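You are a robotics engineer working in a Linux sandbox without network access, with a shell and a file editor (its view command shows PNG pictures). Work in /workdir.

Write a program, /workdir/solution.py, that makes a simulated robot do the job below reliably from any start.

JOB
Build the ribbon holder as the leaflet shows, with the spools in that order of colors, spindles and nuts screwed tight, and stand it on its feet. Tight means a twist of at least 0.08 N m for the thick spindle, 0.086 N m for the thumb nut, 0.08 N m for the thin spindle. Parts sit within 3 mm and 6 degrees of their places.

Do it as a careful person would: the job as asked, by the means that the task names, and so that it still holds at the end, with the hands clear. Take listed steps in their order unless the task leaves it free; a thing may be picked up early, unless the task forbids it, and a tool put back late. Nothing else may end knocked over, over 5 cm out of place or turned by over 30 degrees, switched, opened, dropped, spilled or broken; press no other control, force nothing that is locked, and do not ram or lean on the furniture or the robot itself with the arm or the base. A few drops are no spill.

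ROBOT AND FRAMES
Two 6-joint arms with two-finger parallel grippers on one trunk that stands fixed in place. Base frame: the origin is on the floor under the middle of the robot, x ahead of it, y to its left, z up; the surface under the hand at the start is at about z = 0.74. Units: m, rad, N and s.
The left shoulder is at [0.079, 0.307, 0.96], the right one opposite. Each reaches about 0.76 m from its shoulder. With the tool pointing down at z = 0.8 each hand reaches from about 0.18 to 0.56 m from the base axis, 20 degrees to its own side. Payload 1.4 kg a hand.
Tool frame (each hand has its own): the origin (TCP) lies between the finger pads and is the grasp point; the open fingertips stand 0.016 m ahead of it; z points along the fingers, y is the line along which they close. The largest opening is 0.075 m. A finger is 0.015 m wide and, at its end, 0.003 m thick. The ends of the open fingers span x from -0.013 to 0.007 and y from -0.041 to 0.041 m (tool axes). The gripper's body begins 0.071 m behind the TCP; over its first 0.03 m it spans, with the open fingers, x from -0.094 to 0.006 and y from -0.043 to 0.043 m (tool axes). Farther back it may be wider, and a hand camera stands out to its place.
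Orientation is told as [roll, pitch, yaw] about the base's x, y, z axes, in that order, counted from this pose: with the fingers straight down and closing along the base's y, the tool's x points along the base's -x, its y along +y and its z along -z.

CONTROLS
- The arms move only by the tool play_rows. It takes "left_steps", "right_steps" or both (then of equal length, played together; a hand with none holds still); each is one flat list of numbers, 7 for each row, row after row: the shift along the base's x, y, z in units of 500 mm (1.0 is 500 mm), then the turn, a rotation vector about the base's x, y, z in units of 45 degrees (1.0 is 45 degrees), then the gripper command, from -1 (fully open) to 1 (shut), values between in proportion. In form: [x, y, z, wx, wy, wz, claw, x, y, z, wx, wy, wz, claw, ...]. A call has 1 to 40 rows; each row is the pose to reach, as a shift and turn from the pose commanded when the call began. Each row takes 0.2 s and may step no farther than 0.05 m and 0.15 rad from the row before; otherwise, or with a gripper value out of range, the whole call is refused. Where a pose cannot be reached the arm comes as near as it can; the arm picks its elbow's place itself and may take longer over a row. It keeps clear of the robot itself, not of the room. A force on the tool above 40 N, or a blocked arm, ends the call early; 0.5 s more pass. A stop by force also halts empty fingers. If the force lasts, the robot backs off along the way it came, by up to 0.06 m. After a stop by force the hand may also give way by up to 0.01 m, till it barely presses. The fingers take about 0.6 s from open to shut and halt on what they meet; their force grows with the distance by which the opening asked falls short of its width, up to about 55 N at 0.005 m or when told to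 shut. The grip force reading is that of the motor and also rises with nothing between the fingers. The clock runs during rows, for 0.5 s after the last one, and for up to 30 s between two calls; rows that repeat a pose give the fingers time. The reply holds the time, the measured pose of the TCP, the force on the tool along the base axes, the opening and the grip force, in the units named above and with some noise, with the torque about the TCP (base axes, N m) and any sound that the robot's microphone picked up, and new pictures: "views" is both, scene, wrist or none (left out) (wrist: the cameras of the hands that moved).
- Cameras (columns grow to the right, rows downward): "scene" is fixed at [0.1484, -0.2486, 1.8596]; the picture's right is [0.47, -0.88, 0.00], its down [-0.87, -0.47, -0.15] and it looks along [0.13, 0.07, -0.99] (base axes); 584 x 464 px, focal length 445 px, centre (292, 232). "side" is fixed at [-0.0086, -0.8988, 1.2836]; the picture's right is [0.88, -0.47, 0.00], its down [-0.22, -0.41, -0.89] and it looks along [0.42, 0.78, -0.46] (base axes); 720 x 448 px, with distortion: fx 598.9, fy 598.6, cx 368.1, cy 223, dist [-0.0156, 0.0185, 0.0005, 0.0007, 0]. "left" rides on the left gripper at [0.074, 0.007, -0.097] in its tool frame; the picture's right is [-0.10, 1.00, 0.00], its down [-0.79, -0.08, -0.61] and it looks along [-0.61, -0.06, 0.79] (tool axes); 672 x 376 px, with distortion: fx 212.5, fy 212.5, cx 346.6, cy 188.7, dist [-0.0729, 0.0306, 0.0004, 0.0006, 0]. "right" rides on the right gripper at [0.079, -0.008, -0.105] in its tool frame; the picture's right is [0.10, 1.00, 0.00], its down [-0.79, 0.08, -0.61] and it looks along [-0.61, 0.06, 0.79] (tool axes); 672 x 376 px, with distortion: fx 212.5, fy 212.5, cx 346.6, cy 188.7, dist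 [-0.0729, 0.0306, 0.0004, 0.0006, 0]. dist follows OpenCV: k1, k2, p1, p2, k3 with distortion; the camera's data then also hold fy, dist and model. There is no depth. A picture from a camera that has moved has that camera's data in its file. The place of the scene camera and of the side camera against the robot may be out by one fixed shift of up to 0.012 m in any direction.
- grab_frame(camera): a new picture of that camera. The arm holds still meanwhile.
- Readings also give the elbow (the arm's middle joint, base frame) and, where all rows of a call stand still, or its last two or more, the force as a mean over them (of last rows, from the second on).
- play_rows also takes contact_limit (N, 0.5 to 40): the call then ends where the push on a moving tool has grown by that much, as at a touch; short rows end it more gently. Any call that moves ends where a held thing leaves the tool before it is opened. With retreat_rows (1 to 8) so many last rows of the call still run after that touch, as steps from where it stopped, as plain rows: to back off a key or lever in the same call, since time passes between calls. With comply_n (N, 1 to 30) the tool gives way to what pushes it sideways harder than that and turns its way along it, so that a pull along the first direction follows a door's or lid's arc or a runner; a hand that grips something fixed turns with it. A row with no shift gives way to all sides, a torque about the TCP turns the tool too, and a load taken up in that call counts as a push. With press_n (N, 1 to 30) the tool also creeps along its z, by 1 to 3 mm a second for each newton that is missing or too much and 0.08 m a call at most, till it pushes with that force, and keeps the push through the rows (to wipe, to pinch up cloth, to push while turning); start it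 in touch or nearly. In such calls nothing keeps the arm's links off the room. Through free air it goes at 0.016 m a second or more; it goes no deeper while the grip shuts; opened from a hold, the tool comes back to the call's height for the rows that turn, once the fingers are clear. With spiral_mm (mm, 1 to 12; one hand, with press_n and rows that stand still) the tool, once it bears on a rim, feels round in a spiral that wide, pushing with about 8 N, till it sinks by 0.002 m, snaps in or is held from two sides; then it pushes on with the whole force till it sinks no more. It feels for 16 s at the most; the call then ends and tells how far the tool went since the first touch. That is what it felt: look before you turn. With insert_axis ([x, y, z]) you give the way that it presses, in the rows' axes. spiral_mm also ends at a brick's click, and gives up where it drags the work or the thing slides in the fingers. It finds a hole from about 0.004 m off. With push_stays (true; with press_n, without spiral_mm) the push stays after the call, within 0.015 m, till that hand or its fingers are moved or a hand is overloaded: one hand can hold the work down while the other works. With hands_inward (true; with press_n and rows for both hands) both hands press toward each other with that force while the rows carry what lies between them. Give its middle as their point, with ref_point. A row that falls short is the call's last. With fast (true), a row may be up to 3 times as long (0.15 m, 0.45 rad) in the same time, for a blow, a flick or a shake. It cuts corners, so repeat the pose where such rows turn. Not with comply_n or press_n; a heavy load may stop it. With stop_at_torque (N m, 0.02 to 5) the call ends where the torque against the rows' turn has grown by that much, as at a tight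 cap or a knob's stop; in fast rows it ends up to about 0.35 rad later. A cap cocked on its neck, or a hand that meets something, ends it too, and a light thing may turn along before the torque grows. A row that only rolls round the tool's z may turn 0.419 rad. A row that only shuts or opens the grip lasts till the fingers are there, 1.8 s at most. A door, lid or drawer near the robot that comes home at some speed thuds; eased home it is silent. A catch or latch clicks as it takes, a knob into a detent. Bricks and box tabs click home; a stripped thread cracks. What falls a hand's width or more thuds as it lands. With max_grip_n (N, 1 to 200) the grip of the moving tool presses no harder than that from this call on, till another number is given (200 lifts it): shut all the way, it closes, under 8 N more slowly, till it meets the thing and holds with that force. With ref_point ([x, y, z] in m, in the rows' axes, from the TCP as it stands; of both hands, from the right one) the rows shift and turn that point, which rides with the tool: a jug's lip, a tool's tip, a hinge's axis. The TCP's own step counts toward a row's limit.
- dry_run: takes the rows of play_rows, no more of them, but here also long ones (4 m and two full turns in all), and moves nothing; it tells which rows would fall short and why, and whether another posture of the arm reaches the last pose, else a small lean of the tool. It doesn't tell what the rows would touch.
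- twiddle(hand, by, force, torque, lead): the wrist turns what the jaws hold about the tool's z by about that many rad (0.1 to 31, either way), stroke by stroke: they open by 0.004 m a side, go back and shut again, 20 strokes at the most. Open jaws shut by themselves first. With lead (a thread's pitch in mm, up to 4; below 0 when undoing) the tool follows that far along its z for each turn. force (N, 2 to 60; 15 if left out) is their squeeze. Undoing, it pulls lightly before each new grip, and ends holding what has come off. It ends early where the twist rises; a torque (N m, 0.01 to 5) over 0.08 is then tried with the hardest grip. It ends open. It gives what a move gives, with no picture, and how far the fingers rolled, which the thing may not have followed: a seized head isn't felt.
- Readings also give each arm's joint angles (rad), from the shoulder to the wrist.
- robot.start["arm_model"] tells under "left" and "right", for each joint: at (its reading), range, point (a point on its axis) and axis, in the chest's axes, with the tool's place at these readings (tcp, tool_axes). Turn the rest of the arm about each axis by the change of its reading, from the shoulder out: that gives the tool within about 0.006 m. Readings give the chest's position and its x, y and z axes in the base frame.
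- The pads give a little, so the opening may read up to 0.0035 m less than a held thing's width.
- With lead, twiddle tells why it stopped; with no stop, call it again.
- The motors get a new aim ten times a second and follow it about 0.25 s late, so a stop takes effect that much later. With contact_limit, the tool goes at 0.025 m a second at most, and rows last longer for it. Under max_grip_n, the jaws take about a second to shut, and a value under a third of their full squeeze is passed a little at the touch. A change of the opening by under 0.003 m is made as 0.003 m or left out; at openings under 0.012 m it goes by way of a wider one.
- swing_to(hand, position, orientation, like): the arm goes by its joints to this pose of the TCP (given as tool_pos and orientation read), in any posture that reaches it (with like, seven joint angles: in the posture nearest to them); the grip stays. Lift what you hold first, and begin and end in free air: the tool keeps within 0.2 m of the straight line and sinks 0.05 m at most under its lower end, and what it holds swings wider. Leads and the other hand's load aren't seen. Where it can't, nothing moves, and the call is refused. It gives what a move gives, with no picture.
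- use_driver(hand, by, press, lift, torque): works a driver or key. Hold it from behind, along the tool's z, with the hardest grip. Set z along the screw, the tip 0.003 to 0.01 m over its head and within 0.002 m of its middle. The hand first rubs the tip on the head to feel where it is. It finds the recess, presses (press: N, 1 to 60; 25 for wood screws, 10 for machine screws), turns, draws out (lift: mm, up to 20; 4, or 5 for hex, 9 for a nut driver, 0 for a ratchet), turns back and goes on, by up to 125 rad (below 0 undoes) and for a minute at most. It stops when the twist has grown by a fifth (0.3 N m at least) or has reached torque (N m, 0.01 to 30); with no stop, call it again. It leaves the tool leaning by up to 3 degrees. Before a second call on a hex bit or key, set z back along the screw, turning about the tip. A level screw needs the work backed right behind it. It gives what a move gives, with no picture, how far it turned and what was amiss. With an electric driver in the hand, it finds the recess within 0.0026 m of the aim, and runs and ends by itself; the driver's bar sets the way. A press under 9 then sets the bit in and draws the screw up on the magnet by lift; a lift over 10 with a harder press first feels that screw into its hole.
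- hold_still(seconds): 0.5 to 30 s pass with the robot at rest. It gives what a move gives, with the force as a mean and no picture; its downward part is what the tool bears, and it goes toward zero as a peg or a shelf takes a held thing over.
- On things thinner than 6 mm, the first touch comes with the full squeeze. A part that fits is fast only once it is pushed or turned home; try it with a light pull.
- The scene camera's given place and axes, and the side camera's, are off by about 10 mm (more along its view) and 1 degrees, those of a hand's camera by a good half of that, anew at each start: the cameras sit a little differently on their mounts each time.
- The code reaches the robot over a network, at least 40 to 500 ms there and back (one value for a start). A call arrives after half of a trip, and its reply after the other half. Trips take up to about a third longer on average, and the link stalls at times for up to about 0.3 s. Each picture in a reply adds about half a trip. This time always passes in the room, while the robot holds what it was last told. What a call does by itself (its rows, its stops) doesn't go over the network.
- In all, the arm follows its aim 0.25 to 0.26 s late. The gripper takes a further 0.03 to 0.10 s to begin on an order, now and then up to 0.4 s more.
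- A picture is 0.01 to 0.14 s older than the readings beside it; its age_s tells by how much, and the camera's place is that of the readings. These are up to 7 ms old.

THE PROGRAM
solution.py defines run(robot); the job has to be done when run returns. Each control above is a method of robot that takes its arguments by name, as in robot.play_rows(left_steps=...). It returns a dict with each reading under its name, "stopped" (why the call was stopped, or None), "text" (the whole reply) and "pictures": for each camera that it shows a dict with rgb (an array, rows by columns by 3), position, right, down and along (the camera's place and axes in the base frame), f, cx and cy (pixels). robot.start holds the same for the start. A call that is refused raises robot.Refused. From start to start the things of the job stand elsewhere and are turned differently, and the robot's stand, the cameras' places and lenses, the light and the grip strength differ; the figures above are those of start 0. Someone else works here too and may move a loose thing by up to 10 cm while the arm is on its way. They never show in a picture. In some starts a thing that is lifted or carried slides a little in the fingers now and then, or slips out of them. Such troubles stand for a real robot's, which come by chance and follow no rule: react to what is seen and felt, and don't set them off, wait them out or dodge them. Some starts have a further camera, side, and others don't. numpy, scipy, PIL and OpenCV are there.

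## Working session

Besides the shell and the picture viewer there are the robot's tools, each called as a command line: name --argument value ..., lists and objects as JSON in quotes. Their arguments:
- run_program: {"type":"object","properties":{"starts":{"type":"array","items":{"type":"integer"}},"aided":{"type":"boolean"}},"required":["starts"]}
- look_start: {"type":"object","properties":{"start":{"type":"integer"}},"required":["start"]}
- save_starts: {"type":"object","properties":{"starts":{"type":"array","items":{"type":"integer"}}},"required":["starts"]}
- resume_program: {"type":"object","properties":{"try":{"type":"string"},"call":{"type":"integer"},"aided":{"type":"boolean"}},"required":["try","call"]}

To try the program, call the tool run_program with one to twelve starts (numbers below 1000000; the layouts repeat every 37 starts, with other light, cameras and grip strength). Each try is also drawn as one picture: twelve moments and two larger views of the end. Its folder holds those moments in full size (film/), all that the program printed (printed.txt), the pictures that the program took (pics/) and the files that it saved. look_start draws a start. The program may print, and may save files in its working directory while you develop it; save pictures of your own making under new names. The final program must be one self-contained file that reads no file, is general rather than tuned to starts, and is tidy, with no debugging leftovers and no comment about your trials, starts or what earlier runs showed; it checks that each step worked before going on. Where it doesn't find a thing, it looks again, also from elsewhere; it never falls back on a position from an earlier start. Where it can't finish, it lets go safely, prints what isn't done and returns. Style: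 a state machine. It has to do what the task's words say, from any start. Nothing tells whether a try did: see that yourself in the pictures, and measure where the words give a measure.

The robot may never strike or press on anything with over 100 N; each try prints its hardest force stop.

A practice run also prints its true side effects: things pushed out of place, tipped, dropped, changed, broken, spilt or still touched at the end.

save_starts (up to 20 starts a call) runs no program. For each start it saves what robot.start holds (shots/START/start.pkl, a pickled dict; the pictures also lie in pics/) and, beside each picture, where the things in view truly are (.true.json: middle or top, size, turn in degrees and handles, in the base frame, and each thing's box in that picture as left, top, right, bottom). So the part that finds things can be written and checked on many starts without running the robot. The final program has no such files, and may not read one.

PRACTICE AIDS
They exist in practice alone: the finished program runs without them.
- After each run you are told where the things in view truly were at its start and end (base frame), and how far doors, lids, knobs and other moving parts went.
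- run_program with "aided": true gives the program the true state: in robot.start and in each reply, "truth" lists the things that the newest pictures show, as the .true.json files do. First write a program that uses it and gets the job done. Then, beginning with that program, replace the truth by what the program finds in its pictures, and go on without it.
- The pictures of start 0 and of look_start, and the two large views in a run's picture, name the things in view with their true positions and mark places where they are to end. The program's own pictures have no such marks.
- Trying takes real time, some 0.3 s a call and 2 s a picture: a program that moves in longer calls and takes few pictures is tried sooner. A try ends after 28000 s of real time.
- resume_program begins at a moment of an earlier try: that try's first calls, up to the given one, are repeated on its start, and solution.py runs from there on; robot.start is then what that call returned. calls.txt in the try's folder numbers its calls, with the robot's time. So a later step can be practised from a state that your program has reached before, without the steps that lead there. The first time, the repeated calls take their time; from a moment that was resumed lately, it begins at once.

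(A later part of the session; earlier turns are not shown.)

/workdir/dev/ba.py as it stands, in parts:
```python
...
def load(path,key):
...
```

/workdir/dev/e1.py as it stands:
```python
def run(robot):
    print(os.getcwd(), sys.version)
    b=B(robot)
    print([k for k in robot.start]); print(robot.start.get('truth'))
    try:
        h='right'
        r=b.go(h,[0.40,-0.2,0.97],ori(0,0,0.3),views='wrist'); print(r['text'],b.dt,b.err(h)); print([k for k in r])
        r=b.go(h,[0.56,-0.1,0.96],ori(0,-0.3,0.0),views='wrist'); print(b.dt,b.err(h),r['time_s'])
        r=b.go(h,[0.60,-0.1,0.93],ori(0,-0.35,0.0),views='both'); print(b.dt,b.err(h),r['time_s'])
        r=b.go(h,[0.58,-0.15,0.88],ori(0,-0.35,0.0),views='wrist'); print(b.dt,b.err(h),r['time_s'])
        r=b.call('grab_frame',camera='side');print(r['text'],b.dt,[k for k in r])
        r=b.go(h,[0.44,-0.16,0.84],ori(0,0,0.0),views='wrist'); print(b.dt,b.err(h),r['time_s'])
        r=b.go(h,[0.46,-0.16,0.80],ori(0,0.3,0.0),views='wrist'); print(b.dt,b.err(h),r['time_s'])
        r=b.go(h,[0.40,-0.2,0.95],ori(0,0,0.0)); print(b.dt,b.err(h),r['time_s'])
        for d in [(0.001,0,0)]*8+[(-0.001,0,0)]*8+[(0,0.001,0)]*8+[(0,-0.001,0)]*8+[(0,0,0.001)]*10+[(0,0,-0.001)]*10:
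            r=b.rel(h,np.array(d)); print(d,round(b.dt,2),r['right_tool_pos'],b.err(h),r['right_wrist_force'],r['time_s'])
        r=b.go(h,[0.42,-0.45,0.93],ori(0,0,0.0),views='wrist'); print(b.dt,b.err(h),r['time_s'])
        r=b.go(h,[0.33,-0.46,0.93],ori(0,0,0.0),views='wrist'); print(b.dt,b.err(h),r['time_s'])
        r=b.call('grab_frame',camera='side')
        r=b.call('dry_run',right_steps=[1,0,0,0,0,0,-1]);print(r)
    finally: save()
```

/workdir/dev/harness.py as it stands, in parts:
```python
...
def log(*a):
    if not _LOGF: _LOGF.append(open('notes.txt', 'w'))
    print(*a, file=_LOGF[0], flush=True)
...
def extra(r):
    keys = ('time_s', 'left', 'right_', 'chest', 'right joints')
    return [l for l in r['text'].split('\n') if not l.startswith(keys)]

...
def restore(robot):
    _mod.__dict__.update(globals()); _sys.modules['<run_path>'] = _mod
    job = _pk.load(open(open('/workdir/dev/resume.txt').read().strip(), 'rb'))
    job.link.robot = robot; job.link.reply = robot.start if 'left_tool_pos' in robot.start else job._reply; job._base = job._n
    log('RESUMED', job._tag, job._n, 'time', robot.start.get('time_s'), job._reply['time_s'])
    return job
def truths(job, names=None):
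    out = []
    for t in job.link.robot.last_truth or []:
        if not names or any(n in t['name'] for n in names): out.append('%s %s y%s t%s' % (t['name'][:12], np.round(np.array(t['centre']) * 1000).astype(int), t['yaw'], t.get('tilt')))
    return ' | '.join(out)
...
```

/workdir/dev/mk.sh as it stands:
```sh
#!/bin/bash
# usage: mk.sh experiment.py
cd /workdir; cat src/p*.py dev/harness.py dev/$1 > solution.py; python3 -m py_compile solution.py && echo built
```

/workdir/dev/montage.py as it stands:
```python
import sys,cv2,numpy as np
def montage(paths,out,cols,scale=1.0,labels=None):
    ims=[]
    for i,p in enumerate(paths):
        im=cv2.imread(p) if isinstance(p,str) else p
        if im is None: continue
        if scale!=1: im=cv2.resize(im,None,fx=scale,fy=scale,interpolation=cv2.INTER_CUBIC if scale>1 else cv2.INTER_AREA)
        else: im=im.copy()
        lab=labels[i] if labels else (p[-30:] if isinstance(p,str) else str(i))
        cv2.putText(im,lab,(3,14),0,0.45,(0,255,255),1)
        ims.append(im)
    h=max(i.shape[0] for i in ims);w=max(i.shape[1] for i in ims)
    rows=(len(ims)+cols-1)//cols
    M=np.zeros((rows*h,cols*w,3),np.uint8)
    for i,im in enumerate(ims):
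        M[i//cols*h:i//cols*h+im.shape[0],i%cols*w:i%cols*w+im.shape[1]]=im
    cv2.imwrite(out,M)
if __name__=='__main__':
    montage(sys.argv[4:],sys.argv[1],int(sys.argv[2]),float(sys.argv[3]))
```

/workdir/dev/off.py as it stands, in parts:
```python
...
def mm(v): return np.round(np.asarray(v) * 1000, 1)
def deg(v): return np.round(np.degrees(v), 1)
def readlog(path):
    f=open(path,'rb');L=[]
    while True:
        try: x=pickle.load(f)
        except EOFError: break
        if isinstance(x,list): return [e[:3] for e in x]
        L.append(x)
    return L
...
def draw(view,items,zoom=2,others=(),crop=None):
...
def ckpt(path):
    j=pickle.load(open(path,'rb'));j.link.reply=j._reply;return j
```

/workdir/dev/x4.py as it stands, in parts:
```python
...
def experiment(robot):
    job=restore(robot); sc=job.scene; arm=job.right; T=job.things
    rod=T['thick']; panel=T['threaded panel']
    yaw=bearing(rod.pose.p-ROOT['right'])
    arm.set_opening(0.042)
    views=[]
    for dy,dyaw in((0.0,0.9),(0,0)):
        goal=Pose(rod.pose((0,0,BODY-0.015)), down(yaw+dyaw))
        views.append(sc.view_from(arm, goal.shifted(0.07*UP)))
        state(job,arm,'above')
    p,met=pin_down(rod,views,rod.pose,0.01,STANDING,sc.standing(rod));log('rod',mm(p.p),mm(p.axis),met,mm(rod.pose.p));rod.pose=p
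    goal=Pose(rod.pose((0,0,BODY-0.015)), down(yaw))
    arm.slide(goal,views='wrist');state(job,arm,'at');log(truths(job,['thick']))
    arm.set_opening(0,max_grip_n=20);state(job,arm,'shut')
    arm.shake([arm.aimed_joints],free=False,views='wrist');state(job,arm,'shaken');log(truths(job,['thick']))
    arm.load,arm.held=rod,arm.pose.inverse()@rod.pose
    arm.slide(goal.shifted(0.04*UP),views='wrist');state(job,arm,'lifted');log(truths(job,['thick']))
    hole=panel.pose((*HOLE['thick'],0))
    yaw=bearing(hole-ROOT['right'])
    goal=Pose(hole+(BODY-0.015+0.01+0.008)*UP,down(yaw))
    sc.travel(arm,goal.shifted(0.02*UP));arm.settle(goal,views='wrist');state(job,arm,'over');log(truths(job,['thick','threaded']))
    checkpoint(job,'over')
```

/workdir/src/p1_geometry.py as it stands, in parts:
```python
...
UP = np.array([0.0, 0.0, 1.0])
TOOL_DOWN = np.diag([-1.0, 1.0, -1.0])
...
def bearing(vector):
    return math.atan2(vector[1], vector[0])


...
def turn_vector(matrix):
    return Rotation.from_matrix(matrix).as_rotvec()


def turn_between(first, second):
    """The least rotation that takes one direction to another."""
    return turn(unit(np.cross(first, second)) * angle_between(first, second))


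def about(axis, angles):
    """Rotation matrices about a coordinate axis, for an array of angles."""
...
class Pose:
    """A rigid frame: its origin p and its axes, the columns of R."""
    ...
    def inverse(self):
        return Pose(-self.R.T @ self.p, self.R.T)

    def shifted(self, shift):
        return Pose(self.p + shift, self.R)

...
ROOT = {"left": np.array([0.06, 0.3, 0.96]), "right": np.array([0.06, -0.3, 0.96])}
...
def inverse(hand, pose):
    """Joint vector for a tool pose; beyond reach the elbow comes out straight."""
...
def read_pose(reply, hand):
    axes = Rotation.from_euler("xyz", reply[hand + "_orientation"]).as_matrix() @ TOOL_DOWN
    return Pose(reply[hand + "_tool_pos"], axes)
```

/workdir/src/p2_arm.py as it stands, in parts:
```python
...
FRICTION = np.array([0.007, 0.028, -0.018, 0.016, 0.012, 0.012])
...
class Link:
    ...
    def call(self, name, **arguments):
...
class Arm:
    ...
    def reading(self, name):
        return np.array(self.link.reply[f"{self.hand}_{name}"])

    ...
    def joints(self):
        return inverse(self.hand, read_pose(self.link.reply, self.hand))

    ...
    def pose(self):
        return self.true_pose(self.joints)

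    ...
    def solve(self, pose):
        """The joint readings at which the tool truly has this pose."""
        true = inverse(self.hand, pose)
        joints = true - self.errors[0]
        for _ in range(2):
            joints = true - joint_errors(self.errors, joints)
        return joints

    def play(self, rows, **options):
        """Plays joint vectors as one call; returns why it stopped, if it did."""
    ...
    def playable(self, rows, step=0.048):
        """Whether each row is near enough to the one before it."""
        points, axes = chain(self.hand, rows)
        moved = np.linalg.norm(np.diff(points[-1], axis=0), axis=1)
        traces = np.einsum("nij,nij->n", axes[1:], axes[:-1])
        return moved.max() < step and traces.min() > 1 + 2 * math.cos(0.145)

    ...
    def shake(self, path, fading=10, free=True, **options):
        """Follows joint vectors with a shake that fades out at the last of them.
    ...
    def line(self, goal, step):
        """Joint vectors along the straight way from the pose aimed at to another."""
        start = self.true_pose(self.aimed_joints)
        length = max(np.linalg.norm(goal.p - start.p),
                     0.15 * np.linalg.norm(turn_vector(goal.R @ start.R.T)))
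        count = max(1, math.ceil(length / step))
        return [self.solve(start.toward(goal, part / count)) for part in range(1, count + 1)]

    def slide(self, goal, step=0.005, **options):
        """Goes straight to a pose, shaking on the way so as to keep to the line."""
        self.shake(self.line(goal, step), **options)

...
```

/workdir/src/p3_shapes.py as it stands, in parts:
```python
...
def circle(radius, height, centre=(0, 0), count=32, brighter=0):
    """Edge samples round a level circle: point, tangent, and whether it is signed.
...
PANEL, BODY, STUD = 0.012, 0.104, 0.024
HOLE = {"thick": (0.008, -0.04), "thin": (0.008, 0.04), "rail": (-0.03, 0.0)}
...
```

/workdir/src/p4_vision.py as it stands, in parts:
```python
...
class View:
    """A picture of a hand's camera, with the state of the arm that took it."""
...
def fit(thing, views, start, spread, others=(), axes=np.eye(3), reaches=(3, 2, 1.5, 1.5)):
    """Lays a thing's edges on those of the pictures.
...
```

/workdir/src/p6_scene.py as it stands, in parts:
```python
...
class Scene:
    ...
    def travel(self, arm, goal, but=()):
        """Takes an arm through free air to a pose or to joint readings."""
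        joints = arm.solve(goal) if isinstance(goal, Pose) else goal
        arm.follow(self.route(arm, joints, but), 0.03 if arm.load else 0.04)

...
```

```bash
cd /workdir; cat runs/012_start0/notes.txt; ls runs/012_start0/pics/*.png; python3 dev/montage.py /tmp/m.png 2 1 $(ls runs/012_start0/pics/*right.png | tail -6)
```

```text
RESUMED surveyed 72 time 227.3 227.3
above n 75 t 233.7 p [ 292.3 -419.3  921.2] tilt [0.3 0.1] aim-p [ 0.5 -0.3 -0. ] open 41.9 F [ 0.4 -0.2  0.2] grip 0.1 []
above n 77 t 239.1 p [ 292.8 -419.7  921.3] tilt [-0.   0.2] aim-p [ 0.2 -0.2 -0.1] open 41.9 F [-0.2  1.5 -0.3] grip 0.1 []
rod [ 290.5 -419.2  762.4] [ 13.9   4.8 999.9] 0.774869109947644 [ 291.5 -420.   762.1]
at n 78 t 245.0 p [ 292.5 -419.6  852.5] tilt [-0.1  0.1] aim-p [-0.3  0.3 -0.4] open 41.9 F [-0.7  0.3  0.2] grip 0.1 []
thick spindl [ 302 -418  822] y-91.0 t0
shut n 79 t 247.4 p [ 292.5 -419.4  852.5] tilt [-0.1  0.1] aim-p [-0.4  0.1 -0.4] open 21.1 F [ 0.4 -0.3  0. ] grip 16.5 []
shaken n 80 t 250.6 p [ 292.4 -418.5  852.4] tilt [-0.1 -0.2] aim-p [-0.3 -0.8 -0.3] open 21.1 F [-0.8 -1.  -0.2] grip 16.5 []
thick spindl [ 301 -418  822] y-91.0 t1
lifted n 81 t 255.2 p [ 291.2 -417.7  890.7] tilt [0.1 0.2] aim-p [ 0.2 -0.4  0.3] open 21.1 F [-0.3  0.  -0.9] grip 15.8 []
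thick spindl [ 300 -418  860] y-91.0 t1
over n 86 t 271.4 p [ 413.9 -201.5  870.7] tilt [ 0.1 -0.3] aim-p [-0.5  0.1 -0.9] open 21.1 F [ 0.8 -0.3  0. ] grip 15.9 []
threaded end [ 416 -160  755] y-91.0 t0 | thick spindl [ 422 -200  841] y-48.0 t1
CHECKPOINT over call 86 time 271.4 cpu 1
runs/012_start0/pics/104_right.png
runs/012_start0/pics/106_right.png
runs/012_start0/pics/107_right.png
runs/012_start0/pics/110_right.png
runs/012_start0/pics/111_right.png
runs/012_start0/pics/114_right.png
runs/012_start0/pics/115_right.png
runs/012_start0/pics/116_right.png
runs/012_start0/pics/117_right.png
```

View /tmp/m.png

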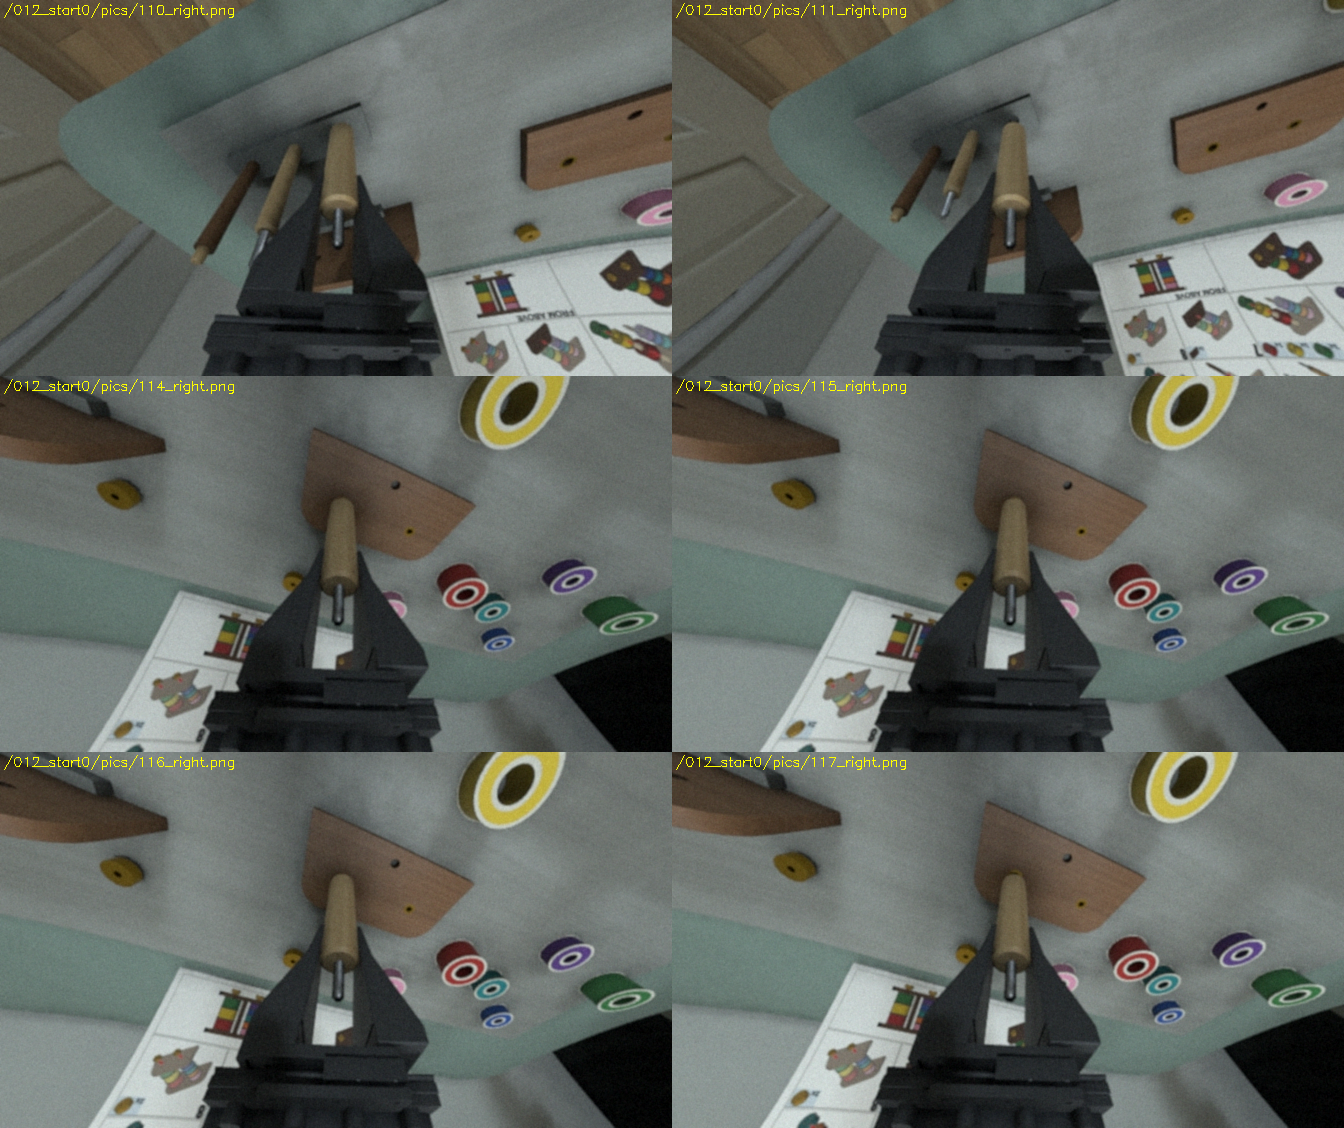

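```bash
cd /workdir/dev; cat >> off.py <<'E'
def replay(run,ck):
    """views of a resumed run, with the checkpoint's calibration"""
    job=ckpt(ck);L=readlog(f'/workdir/runs/{run}/log.pkl');V=[]
    for i,(n,k,r) in enumerate(L):
        if 'left_tool_pos' in r: job.link.reply=r
        for a in job.arms:
            if a.hand in (r.get('pictures') or {}):
                v=View(a,r['pictures'][a.hand]);v.i=i;v.truth=r.get('truth');V.append(v)
    return job,L,V
E
cat > a.py <<'E'
from off import *
job,L,V=replay('012_start0','../runs/012_start0/ck/0086_over.pkl')
for v in V: print(v.i,mm(v.tool.p),deg(v.joints), len(L[v.i][1].get('right_steps',[]))//7)
T=job.things;arm=job.right
ims=[]
for v in V[-5:]:
    rod=T['thick'];st=v.tool@arm.held
    p,met,c=fit(rod,[v],st,(0.003,0.001,0.002,0.02,0.05,0),axes=v.tool.R)
    h=v.tool.inverse()@p;rod.pose=p
    print(mm(h.p),mm(h.axis),met,c)
    pan=T['threaded panel'];q,met,c=fit(pan,[v],pan.pose,(0.005,0.005,0.005,0.02,0.02,0.03),[rod]);print('   ',mm(q.p),mm(q.axis),deg(q.yaw),met,c,mm(q((*HOLE['thick'],0))-p((0,0,-0.01))))
    ims.append(draw(v,[(rod,p),(pan,q)],4,crop=900))
cv2.imwrite('/tmp/m.png',ims[-1])
E
python3 a.py
```

```text
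3 [ 292.3 -419.3  921.2] [-19.9   6.4 111.2  61.    1.4 -41.6] 12
5 [ 292.8 -419.7  921.3] [-26.5   9.6 107.6  61.3   1.8   3.6] 12
6 [ 292.5 -419.6  852.5] [-26.5  14.9 117.9  45.6   1.8   3.4] 25
8 [ 292.4 -418.5  852.4] [-26.4  14.6 118.2  45.3   1.7   3.7] 12
9 [ 291.2 -417.7  890.7] [-26.4  11.1 113.1  54.4   1.7   3.6] 19
11 [ 413.  -202.2  865.7] [16.2 34.5 85.4 58.1  1.7  3.3] 14
12 [ 413.1 -202.   867.1] [16.2 34.7 84.8 58.8  1.7  3.2] 12
13 [ 411.  -202.6  866.8] [16.2 34.2 85.6 58.3  1.7  3.2] 12
14 [ 413.9 -201.5  870.7] [16.2 34.2 84.7 58.8  1.7  3.1] 12
[ 1.  -0.5 89.7] [    1.1     0.2 -1000. ] 0.8615384615384616 65
    [ 406.6 -160.1  759.4] [ 14.3  -4.8 999.9] -1.0 0.8571428571428571 154 [124.  217.3 -32. ]
[ 1.2 -0.4 89.6] [    5.1    -2.  -1000. ] 0.8923076923076924 65
    [ 405.8 -162.2  761.4] [  -1.9   -2.5 1000. ] -1.4 0.6180555555555556 144 [ 0.9  0.5 -4.7]
[ 0.9 -0.4 90.2] [   -1.     -0.8 -1000. ] 0.9384615384615385 65
    [ 405.7 -161.9  762.1] [  -1.4   -5.1 1000. ] -1.3 0.625 144 [ 0.9  0.7 -5. ]
[ 1.  -0.4 89.9] [    2.3    -1.3 -1000. ] 0.9384615384615385 65
    [ 405.6 -162.   761.7] [  -1.3   -5.6 1000. ] -1.4 0.6223776223776224 143 [ 2.8  1.1 -5.5]
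[ 0.7 -0.5 89.8] [    6.5     0.2 -1000. ] 0.9076923076923077 65
    [ 405.5 -161.8  761.6] [  -1.9   -1.  1000. ] -1.3 0.6447368421052632 152 [-1.3  0.1 -9.3]
```

View /tmp/m.png

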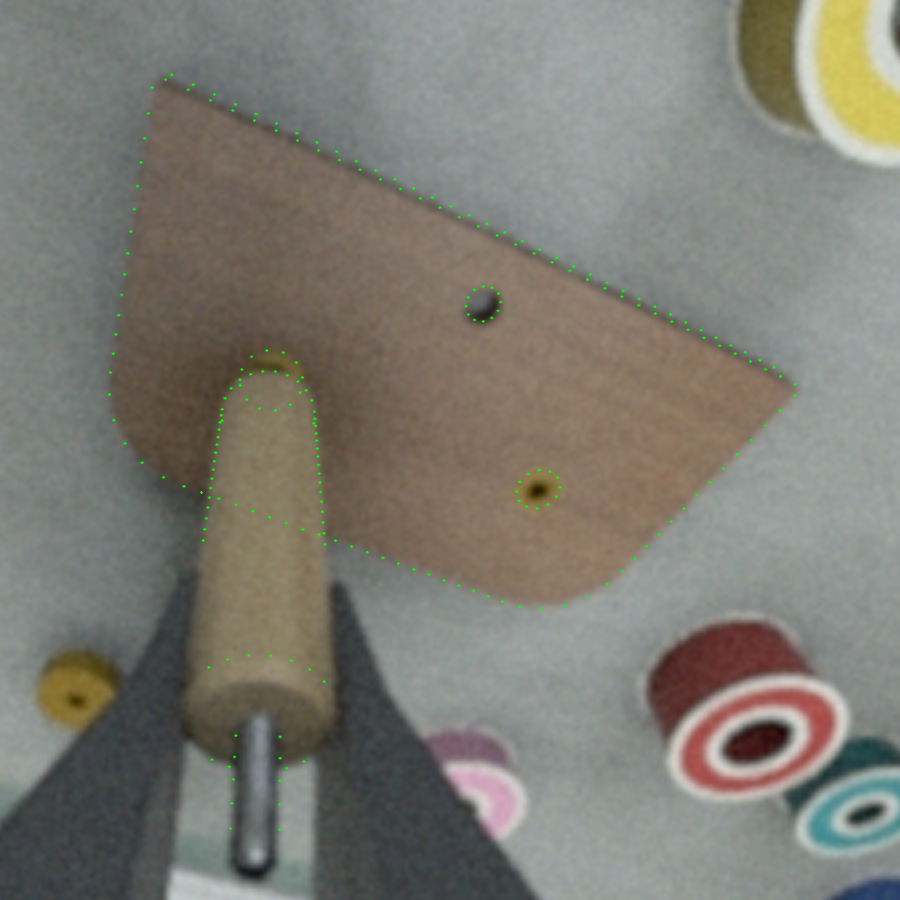

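```bash
cd /workdir; cat >> dev/harness.py <<'E'
def down(yaw): return about(2,yaw)@TOOL_DOWN
def state(job,arm,tag,names=None):
    r=job.link.reply
    log(tag,'n',job._base+job.link.robot.n,'t',r['time_s'],'p',mm(arm.pose.p),'tilt',deg(turn_vector(turn_between(-UP,arm.pose.axis)))[:2],'roll',deg(arm.joints[5]),'aim-p',mm(arm.aim.p-read_pose(r,arm.hand).p),'open',mm(arm.opening),'F',arm.reading('wrist_force'),'Mz',arm.reading('moment')[2],'grip',arm.reading('grasp_force'),extra(r))
    if names:
        if 'truth' not in r: job.link.robot.grab_frame(camera=arm.hand)
        log('     ',truths(job,names))
E
cat > dev/x5.py <<'E'
def experiment(robot):
    job=restore(robot); sc=job.scene; arm=job.right; T=job.things
    rod=T['thick']; panel=T['threaded panel'];N=['thick','threaded']
    hole=panel.pose((*HOLE['thick'],0))
    goal=Pose(hole+(BODY-0.015+0.01-0.008)*UP+(0.0007,0,0),down(bearing(hole-ROOT['right'])))
    arm.slide(goal,0.002,free=False,views='wrist');state(job,arm,'down',N)
    for i in range(8):
        r=job.link.call('twiddle',hand='right',by=6.3,lead=1.5,force=10,torque=0.15);state(job,arm,'twiddle',N)
        if i==0: log(r['text'])
E
echo /workdir/runs/012_start0/ck/0086_over.pkl > dev/resume.txt; dev/mk.sh x5.py
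```

```text
built
```

resume_program --try "012_start0" --call 86 --aided true

```text
start 0: the program ran to its end; ended at 453 s after 9 calls; force stops 0; side effects: ribbon thick is still touched; picture: runs/013_start0/film.png
truly, at the start (base frame, m): threaded end panel middle [0.416, -0.16, 0.755], turned -91.0 degrees; broad ribbon spool middle [0.468, -0.015, 0.765], turned -87.0 degrees; broad ribbon spool middle [0.299, -0.114, 0.765], turned -2.0 degrees; broad ribbon spool middle [0.43, 0.249, 0.765], turned 138.0 degrees; narrow ribbon spool middle [0.546, -0.08, 0.759], turned 7.0 degrees; narrow ribbon spool middle [0.244, 0.266, 0.758], turned 164.0 degrees; narrow ribbon spool middle [0.492, 0.067, 0.759], turned 159.0 degrees; narrow ribbon spool middle [0.556, 0.148, 0.759], turned 87.0 degrees; narrow ribbon spool middle [0.404, 0.118, 0.759], turned -105.0 degrees; cross rail middle [0.3, -0.518, 0.815], turned -91.0 degrees; plain end panel middle [0.431, -0.46, 0.794], turned -91.0 degrees; thick spindle middle [0.302, -0.418, 0.822], turned -91.0 degrees; thumb nut middle [0.548, -0.222, 0.757], turned 29.0 degrees; thin spindle middle [0.301, -0.468, 0.822], turned -91.0 degrees; thumb nut middle [0.495, -0.415, 0.757], turned 100.0 degrees; ribbon holder project board middle [0.431, -0.16, 0.752], turned -91.0 degrees
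truly, at the end (base frame, m): threaded end panel middle [0.433, -0.215, 0.755], turned -74.0 degrees; broad ribbon spool middle [0.468, -0.015, 0.765], turned -87.0 degrees; broad ribbon spool middle [0.299, -0.114, 0.765], turned -2.0 degrees; broad ribbon spool middle [0.43, 0.249, 0.765], turned 138.0 degrees; narrow ribbon spool middle [0.546, -0.08, 0.759], turned 7.0 degrees; narrow ribbon spool middle [0.244, 0.266, 0.758], turned 164.0 degrees; narrow ribbon spool middle [0.492, 0.067, 0.759], turned 159.0 degrees; narrow ribbon spool middle [0.556, 0.148, 0.759], turned 87.0 degrees; narrow ribbon spool middle [0.404, 0.118, 0.759], turned -105.0 degrees; cross rail middle [0.3, -0.518, 0.815], turned -91.0 degrees; plain end panel middle [0.431, -0.46, 0.794], turned -91.0 degrees; thick spindle middle [0.452, -0.251, 0.828], turned 121.0 degrees; thumb nut middle [0.548, -0.222, 0.757], turned 29.0 degrees; thin spindle middle [0.301, -0.468, 0.822], turned -91.0 degrees; thumb nut middle [0.495, -0.415, 0.757], turned 100.0 degrees; ribbon holder project board middle [0.431, -0.16, 0.752], turned -91.0 degrees
```

```bash
cd /workdir; cat runs/013_start0/notes.txt
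```

```text
RESUMED over 86 time 271.4 271.4
down n 87 t 276.2 p [ 414.3 -201.2  858. ] tilt [ 0.4 -0.8] roll 3.2 aim-p [-1.  -0.1 -5.7] open 20.9 F [-1.   0.3  1.3] Mz 0.01 grip 16.3 []
      threaded end [ 415 -160  755] y-91.0 t0 | thick spindl [ 423 -201  829] y-44.0 t0
twiddle n 88 t 305.8 p [ 417.4 -195.3  849.4] tilt [-0.4 -0. ] roll 98.7 aim-p [-6.8 -2.6  3.1] open 21.2 F [ 2.2  1.3 -0.2] Mz 0.05 grip 11.5 ['fingers rolled: 2.461', 'strokes: 5', 'stopped: the arm has no room for the strokes']
      threaded end [ 421 -157  755] y-94.0 t0 | thick spindl [ 426 -197  828] y-179.0 t0
time_s: 305.8
left_tool_pos: [0.3252, 0.4426, 1.0598]
left_orientation: [0.007, -0.34, 0.491]
left_wrist_force: [0.8, -0.2, 0.3]
left_moment: [0.0, -0.07, -0.01]
left_gripper_width: 0.0751
left_grasp_force: 0.0
left_joint angles: [-0.489, 0.009, 0.0, 1.491, 1.302, 1.578, 0.0]
left_elbow: [0.0799, 0.3109, 1.224]
right_tool_pos: [0.4296, -0.194, 0.8493]
right_orientation: [0.037, -0.032, -1.541]
right_wrist_force: [2.2, 1.3, -0.2]
right_moment: [0.01, -0.05, 0.05]
right_gripper_width: 0.0212
right_grasp_force: 11.5
right_joint angles: [0.182, 0.468, 0.0, 1.772, 0.871, 1.607, 1.721]
right_elbow: [0.1971, -0.275, 1.1961]
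chest position: [-0.0, -0.0, 0.9598]
chest axes: [[1.0, 0.0, 0.0], [0.0, 1.0, 0.0], [0.0, 0.0, 1.0]]
fingers rolled: 2.461
strokes: 5
stopped: the arm has no room for the strokes
twiddle n 89 t 331.8 p [ 417.3 -196.2  837.2] tilt [-0.4 -0.5] roll 117.4 aim-p [-6.7 -1.  14.9] open 21.2 F [ 2.7  1.  -0.7] Mz -0.04 grip 14.1 ['fingers rolled: 0.052', 'strokes: 3', 'stopped: the arm has no room for the strokes']
      threaded end [ 421 -159  755] y-94.0 t0 | thick spindl [ 426 -199  828] y179.0 t0
twiddle n 90 t 358.1 p [ 421.4 -194.3  833.5] tilt [-1.  -1.3] roll 104.3 aim-p [-11.1  -3.5  18.7] open 21.4 F [3.1 1.5 0.3] Mz 0.04 grip 12.0 ['fingers rolled: 0.698', 'strokes: 3', 'stopped: the arm has no room for the strokes']
      threaded end [ 424 -160  755] y-93.0 t0 | thick spindl [ 430 -200  828] y142.0 t0
twiddle n 91 t 382.3 p [ 426.1 -189.6  833.8] tilt [-0.9 -2.1] roll 103.8 aim-p [-16.   -8.4  18.2] open 21.2 F [4.5 0.3 0. ] Mz 0.06 grip 8.6 ['fingers rolled: 0.227', 'strokes: 3', 'stopped: the arm has no room for the strokes']
      threaded end [ 429 -161  755] y-91.0 t0 | thick spindl [ 436 -201  828] y128.0 t0
twiddle n 92 t 406.6 p [ 432.4 -185.6  834.1] tilt [-0.7 -3.2] roll 102.1 aim-p [-22.4 -12.7  17.6] open 20.0 F [3.9 1.3 1.3] Mz 0.05 grip 12.8 ['fingers rolled: 0.262', 'strokes: 3', 'stopped: the arm has no room for the strokes']
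      threaded end [ 433 -169  756] y-86.0 t1 | thick spindl [ 442 -208  829] y116.0 t1
twiddle n 93 t 436.3 p [ 440.8 -181.7  831.7] tilt [-0.5 -4.4] roll 91.2 aim-p [-30.9 -17.3  19.9] open 12.4 F [-0.1  0.6  0.6] Mz -0.03 grip 11.5 ['fingers rolled: 0.105', 'strokes: 2', 'stopped: the grip shut on nothing']
      threaded end [ 443 -201  755] y-74.0 t0 | thick spindl [ 461 -237  828] y122.0 t0
twiddle n 94 t 450.3 p [ 446.9 -181.4  832.9] tilt [-0.9 -5.3] roll 105.1 aim-p [-37.1 -17.1  18.1] open 0.2 F [-0.4 -0.3  0.5] Mz -0.01 grip 0.3 ['fingers rolled: 0.0', 'strokes: 0', 'stopped: the grip shut on nothing']
      threaded end [ 433 -215  755] y-74.0 t0 | thick spindl [ 452 -251  828] y121.0 t0
twiddle n 95 t 452.5 p [ 446.9 -181.4  832.9] tilt [-0.9 -5.3] roll 105.1 aim-p [-37.1 -17.1  18.1] open 0.2 F [ 0.  -1.1 -0.5] Mz -0.02 grip 0.0 ['fingers rolled: 0.0', 'strokes: 0', 'stopped: the jaws are shut, and hold nothing']
      threaded end [ 433 -215  755] y-74.0 t0 | thick spindl [ 452 -251  828] y121.0 t0
```

```bash
cd /workdir; cat > dev/x6.py <<'E'
def experiment(robot):
    job=restore(robot); sc=job.scene; arm=job.right
    V={'A':(np.linspace(2.5,0.8,10),1,False),'B':(np.linspace(4,1,12),1,True),'C':(np.linspace(2.0,0.5,8),2,False),'D':(np.linspace(3.2,1.2,16),1,True),'E':(np.linspace(2.5,0.8,10),1,True)}
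    for P,yaw in(((0.42,-0.2,0.87),0.28),((0.46,-0.05,0.86),-0.6)):
        g=Pose(P,down(yaw));sc.travel(arm,g);arm.shake([arm.solve(g)]);q=arm.solve(g);log('posture',deg(q))
        res=[]
        for s in(1,-1):
            arm.play([q+s*FRICTION*1.2,q+s*FRICTION*2.4,q+s*FRICTION*2.4,q+s*FRICTION*1.2,q]);res.append(arm.joints-q)
        log('fric',mm((res[0]-res[1])/2),'mid',mm((res[0]+res[1])/2))
        for name,(sizes,rep,fast) in V.items():
            E=[];Q=[]
            for d in((0,0,1),(0,0,-1),(1,0,0),(-1,1,0)):
                q1=arm.solve(g.shifted(0.02*np.array(d)))
                rows=[q1,q1,q1,q]+[q+1.2*FRICTION*-1]+[q+FRICTION*a*(-1)**i for i,a in enumerate(sizes) for _ in range(rep)]+[q]
                for sc_ in np.arange(1,0,-0.04):
                    R=np.array(rows);R[4:]=q+(R[4:]-q)*sc_
                    if fast or arm.playable(R):break
                t=job.link.reply['time_s'];arm.play(R,**({'fast':True} if fast else {}));E.append(arm.pose.p-g.p);Q.append(arm.joints-q)
            log(name,'scale %.2f'%sc_,'dt %.1f'%(job.link.reply['time_s']-t),'mean',mm(np.mean(E,0)),'ptp',mm(np.ptp(E,axis=0)),'q ptp',mm(np.ptp(Q,axis=0)),'q mean',mm(np.mean(Q,0)))
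E
echo /workdir/runs/011_start0/ck/0072_surveyed.pkl > dev/resume.txt; dev/mk.sh x6.py
```

```text
built
```

resume_program --try "011_start0" --call 72

```text
start 0: the program ran to its end; ended at 424 s after 48 calls; force stops 0; side effects: none; picture: runs/014_start0/film.png
truly, at the start (base frame, m): threaded end panel middle [0.416, -0.16, 0.755], turned -91.0 degrees; broad ribbon spool middle [0.468, -0.015, 0.765], turned -87.0 degrees; broad ribbon spool middle [0.299, -0.114, 0.765], turned -2.0 degrees; broad ribbon spool middle [0.43, 0.249, 0.765], turned 138.0 degrees; narrow ribbon spool middle [0.546, -0.08, 0.759], turned 7.0 degrees; narrow ribbon spool middle [0.244, 0.266, 0.758], turned 164.0 degrees; narrow ribbon spool middle [0.492, 0.067, 0.759], turned 159.0 degrees; narrow ribbon spool middle [0.556, 0.148, 0.759], turned 87.0 degrees; narrow ribbon spool middle [0.404, 0.118, 0.759], turned -105.0 degrees; cross rail middle [0.3, -0.518, 0.815], turned -91.0 degrees; plain end panel middle [0.431, -0.46, 0.794], turned -91.0 degrees; thick spindle middle [0.302, -0.418, 0.822], turned -91.0 degrees; thumb nut middle [0.548, -0.222, 0.757], turned 29.0 degrees; thin spindle middle [0.301, -0.468, 0.822], turned -91.0 degrees; thumb nut middle [0.495, -0.415, 0.757], turned 100.0 degrees; ribbon holder project board middle [0.431, -0.16, 0.752], turned -91.0 degrees
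truly, at the end (base frame, m): threaded end panel middle [0.416, -0.16, 0.755], turned -91.0 degrees; broad ribbon spool middle [0.468, -0.015, 0.765], turned -87.0 degrees; broad ribbon spool middle [0.299, -0.114, 0.765], turned -2.0 degrees; broad ribbon spool middle [0.43, 0.249, 0.765], turned 138.0 degrees; narrow ribbon spool middle [0.546, -0.08, 0.759], turned 7.0 degrees; narrow ribbon spool middle [0.244, 0.266, 0.758], turned 164.0 degrees; narrow ribbon spool middle [0.492, 0.067, 0.759], turned 159.0 degrees; narrow ribbon spool middle [0.556, 0.148, 0.759], turned 87.0 degrees; narrow ribbon spool middle [0.404, 0.118, 0.759], turned -105.0 degrees; cross rail middle [0.3, -0.518, 0.815], turned -91.0 degrees; plain end panel middle [0.431, -0.46, 0.794], turned -91.0 degrees; thick spindle middle [0.302, -0.418, 0.822], turned -91.0 degrees; thumb nut middle [0.548, -0.222, 0.757], turned 29.0 degrees; thin spindle middle [0.301, -0.468, 0.822], turned -91.0 degrees; thumb nut middle [0.495, -0.415, 0.757], turned 100.0 degrees; ribbon holder project board middle [0.431, -0.16, 0.752], turned -91.0 degrees
```

```bash
cd /workdir; cat runs/014_start0/notes.txt
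```

```text
RESUMED surveyed 72 time 227.3 227.3
posture [16.2 35.9 82.1 60.   1.7  2.8]
fric [  5.4  22.  -13.5  10.7   9.9  10. ] mid [-0.4 -7.6 13.8 -1.9  1.1 -0.3]
A scale 1.00 dt 3.9 mean [-2.2 -0.7 -0. ] ptp [2.7 0.8 1.3] q ptp [ 2.   9.8 21.2 11.6  2.9  3.1] q mean [ 0.2 -3.7  7.1  2.1  1.5  0.8]
B scale 1.00 dt 4.3 mean [-1.9 -0.3  0.5] ptp [2.4 1.1 0.5] q ptp [4.2 6.4 8.4 2.1 2.2 2.2] q mean [ 1.9 -4.   5.3  2.7  2.8  0.2]
C scale 1.00 dt 5.1 mean [-1.4 -0.4 -1.4] ptp [1.5 1.4 1.9] q ptp [2.9 2.9 8.  6.8 1.3 3.9] q mean [-0.1  1.5  4.4  0.2 -0.   0.5]
D scale 1.00 dt 5.2 mean [-0.6 -0.1  0.6] ptp [3.6 1.2 1.2] q ptp [ 1.8 11.  20.8  9.8  0.9  3.7] q mean [ 0.3 -3.4  3.1 -0.   0.3  0.1]
E scale 1.00 dt 3.9 mean [-1.5  0.  -1.1] ptp [1.7 1.1 3. ] q ptp [ 1.1  6.9 11.   6.7  3.   4.6] q mean [2.  1.4 3.3 1.4 2.8 2.4]
posture [28.  56.1 48.6 73.1  1.7 64.9]
fric [  4.5  30.  -16.2  11.5  10.5   9.2] mid [-2.4 -5.4  7.3 -2.1 -0.5 -3.7]
A scale 1.00 dt 3.9 mean [-1.  -0.9  2. ] ptp [3.  1.  6.5] q ptp [ 1.8 13.8 22.2  8.4  2.6  1.9] q mean [ -0.7 -10.3  11.4  -2.4  -0.3  -1.2]
B scale 1.00 dt 4.3 mean [-1.4 -1.  -1.5] ptp [4.1 2.1 7.8] q ptp [ 1.7  8.4 40.6 21.8  2.2  4.4] q mean [ 0.   0.6  5.3  1.4  1.4 -2.2]
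C scale 1.00 dt 5.1 mean [-1.  -0.9 -1. ] ptp [3.2 2.5 7.7] q ptp [ 3.3 17.6 31.7 17.   1.5  4.2] q mean [-0.5 -4.  11.5 -5.   0.1 -2.1]
D scale 1.00 dt 5.1 mean [-0.4 -1.2  2.2] ptp [2.3 0.4 7.1] q ptp [ 2.1 12.1 17.3 12.2  2.   1.7] q mean [ -1.4 -10.9  11.4  -4.1   1.   -4.3]
E scale 1.00 dt 3.9 mean [-0.2 -0.1  2.9] ptp [4.1 2.1 6.4] q ptp [ 0.3  8.  36.6 14.7  0.2  5.1] q mean [ 0.4 -4.9 -2.7  5.   0.7 -2.4]
```

```bash
cd /workdir; cat > dev/x6.py <<'E'
def experiment(robot):
    job=restore(robot); sc=job.scene; arm=job.right;out=[]
    for P,yaw in(((0.42,-0.2,0.87),0.28),((0.46,-0.05,0.86),-0.6)):
        g=Pose(P,down(yaw));sc.travel(arm,g);arm.shake([arm.solve(g)]);q=arm.solve(g);log('posture',deg(q))
        S=list(np.arange(0.25,2.6,0.25))+list(np.arange(2.25,-2.6,-0.25))+list(np.arange(-2.25,1.6,0.25))+[1.5,1.5]
        rec=[]
        for s in S:
            arm.play([q+s*FRICTION]);rec.append(np.r_[s,arm.joints-q,arm.reading('joint angles')])
        job.link.call('hold_still',seconds=5);rec.append(np.r_[s,arm.joints-q,arm.reading('joint angles')])
        out.append(np.array(rec))
    _pk.dump(out,open('hy.pkl','wb'))
E
dev/mk.sh x6.py
```

```text
built
```

resume_program --try "011_start0" --call 72

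```text
start 0: the program ran to its end; ended at 338 s after 102 calls; force stops 0; side effects: none; picture: runs/015_start0/film.png
truly, at the start (base frame, m): threaded end panel middle [0.416, -0.16, 0.755], turned -91.0 degrees; broad ribbon spool middle [0.468, -0.015, 0.765], turned -87.0 degrees; broad ribbon spool middle [0.299, -0.114, 0.765], turned -2.0 degrees; broad ribbon spool middle [0.43, 0.249, 0.765], turned 138.0 degrees; narrow ribbon spool middle [0.546, -0.08, 0.759], turned 7.0 degrees; narrow ribbon spool middle [0.244, 0.266, 0.758], turned 164.0 degrees; narrow ribbon spool middle [0.492, 0.067, 0.759], turned 159.0 degrees; narrow ribbon spool middle [0.556, 0.148, 0.759], turned 87.0 degrees; narrow ribbon spool middle [0.404, 0.118, 0.759], turned -105.0 degrees; cross rail middle [0.3, -0.518, 0.815], turned -91.0 degrees; plain end panel middle [0.431, -0.46, 0.794], turned -91.0 degrees; thick spindle middle [0.302, -0.418, 0.822], turned -91.0 degrees; thumb nut middle [0.548, -0.222, 0.757], turned 29.0 degrees; thin spindle middle [0.301, -0.468, 0.822], turned -91.0 degrees; thumb nut middle [0.495, -0.415, 0.757], turned 100.0 degrees; ribbon holder project board middle [0.431, -0.16, 0.752], turned -91.0 degrees
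truly, at the end (base frame, m): threaded end panel middle [0.416, -0.16, 0.755], turned -91.0 degrees; broad ribbon spool middle [0.468, -0.015, 0.765], turned -87.0 degrees; broad ribbon spool middle [0.299, -0.114, 0.765], turned -2.0 degrees; broad ribbon spool middle [0.43, 0.249, 0.765], turned 138.0 degrees; narrow ribbon spool middle [0.546, -0.08, 0.759], turned 7.0 degrees; narrow ribbon spool middle [0.244, 0.266, 0.758], turned 164.0 degrees; narrow ribbon spool middle [0.492, 0.067, 0.759], turned 159.0 degrees; narrow ribbon spool middle [0.556, 0.148, 0.759], turned 87.0 degrees; narrow ribbon spool middle [0.404, 0.118, 0.759], turned -105.0 degrees; cross rail middle [0.3, -0.518, 0.815], turned -91.0 degrees; plain end panel middle [0.431, -0.46, 0.794], turned -91.0 degrees; thick spindle middle [0.302, -0.418, 0.822], turned -91.0 degrees; thumb nut middle [0.548, -0.222, 0.757], turned 29.0 degrees; thin spindle middle [0.301, -0.468, 0.822], turned -91.0 degrees; thumb nut middle [0.495, -0.415, 0.757], turned 100.0 degrees; ribbon holder project board middle [0.431, -0.16, 0.752], turned -91.0 degrees
```

```bash
cd /workdir/dev; cat > a.py <<'E'
from off import *
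def plot(series,w=430,h=330):
    im=np.full((h,w,3),255,np.uint8);X=np.concatenate([s[0] for s in series]);Y=np.concatenate([s[1] for s in series])
    f=lambda x,y:(int(30+(x-X.min())/np.ptp(X)*(w-40)),int(h-15-(y-Y.min())/np.ptp(Y)*(h-35)))
    for (x,y),c in zip(series,[(255,0,0),(0,0,255),(150,150,150),(0,160,0)]):
        P=[f(a,b) for a,b in zip(x,y)]
        for a,b in zip(P,P[1:]): cv2.line(im,a,b,c,1);cv2.circle(im,b,2,c,-1)
    cv2.putText(im,'x %.0f..%.0f y %.0f..%.0f'%(X.min(),X.max(),Y.min(),Y.max()),(40,14),0,0.45,(0,0,0),1);return im
O=pickle.load(open('../runs/015_start0/hy.pkl','rb'))
montage([plot([(o[:,0]*FRICTION[j]*1000,o[:,1+j]*1000) for o in O]+[(np.array([-2.5,2.5])*FRICTION[j]*1000,)*2]) for j in range(6)],'/tmp/m.png',3)
for o in O: print(mm(o[-5:,1:7]))
E
python3 a.py
```

```text
[[ 0.3 10.8 -5.4 14.5  1.1  3.9]
 [ 1.2 14.6 -3.8 14.1  1.8  3.8]
 [ 1.9 15.  -4.8 14.8  3.8  4.6]
 [ 2.1 15.5 -5.6 15.2  3.8  4.7]
 [ 2.7 15.7 -6.8 14.1  3.9  5.3]]
[[  1.6   8.9 -21.   18.9   1.7   6.3]
 [  6.5  18.9 -24.8  22.6   9.5   8.6]
 [  6.5  18.9 -24.8  22.6   9.5   8.6]
 [  6.5  18.9 -24.8  22.6   9.5   8.6]
 [  7.2  20.3 -26.5  23.    9.5   9.3]]
```

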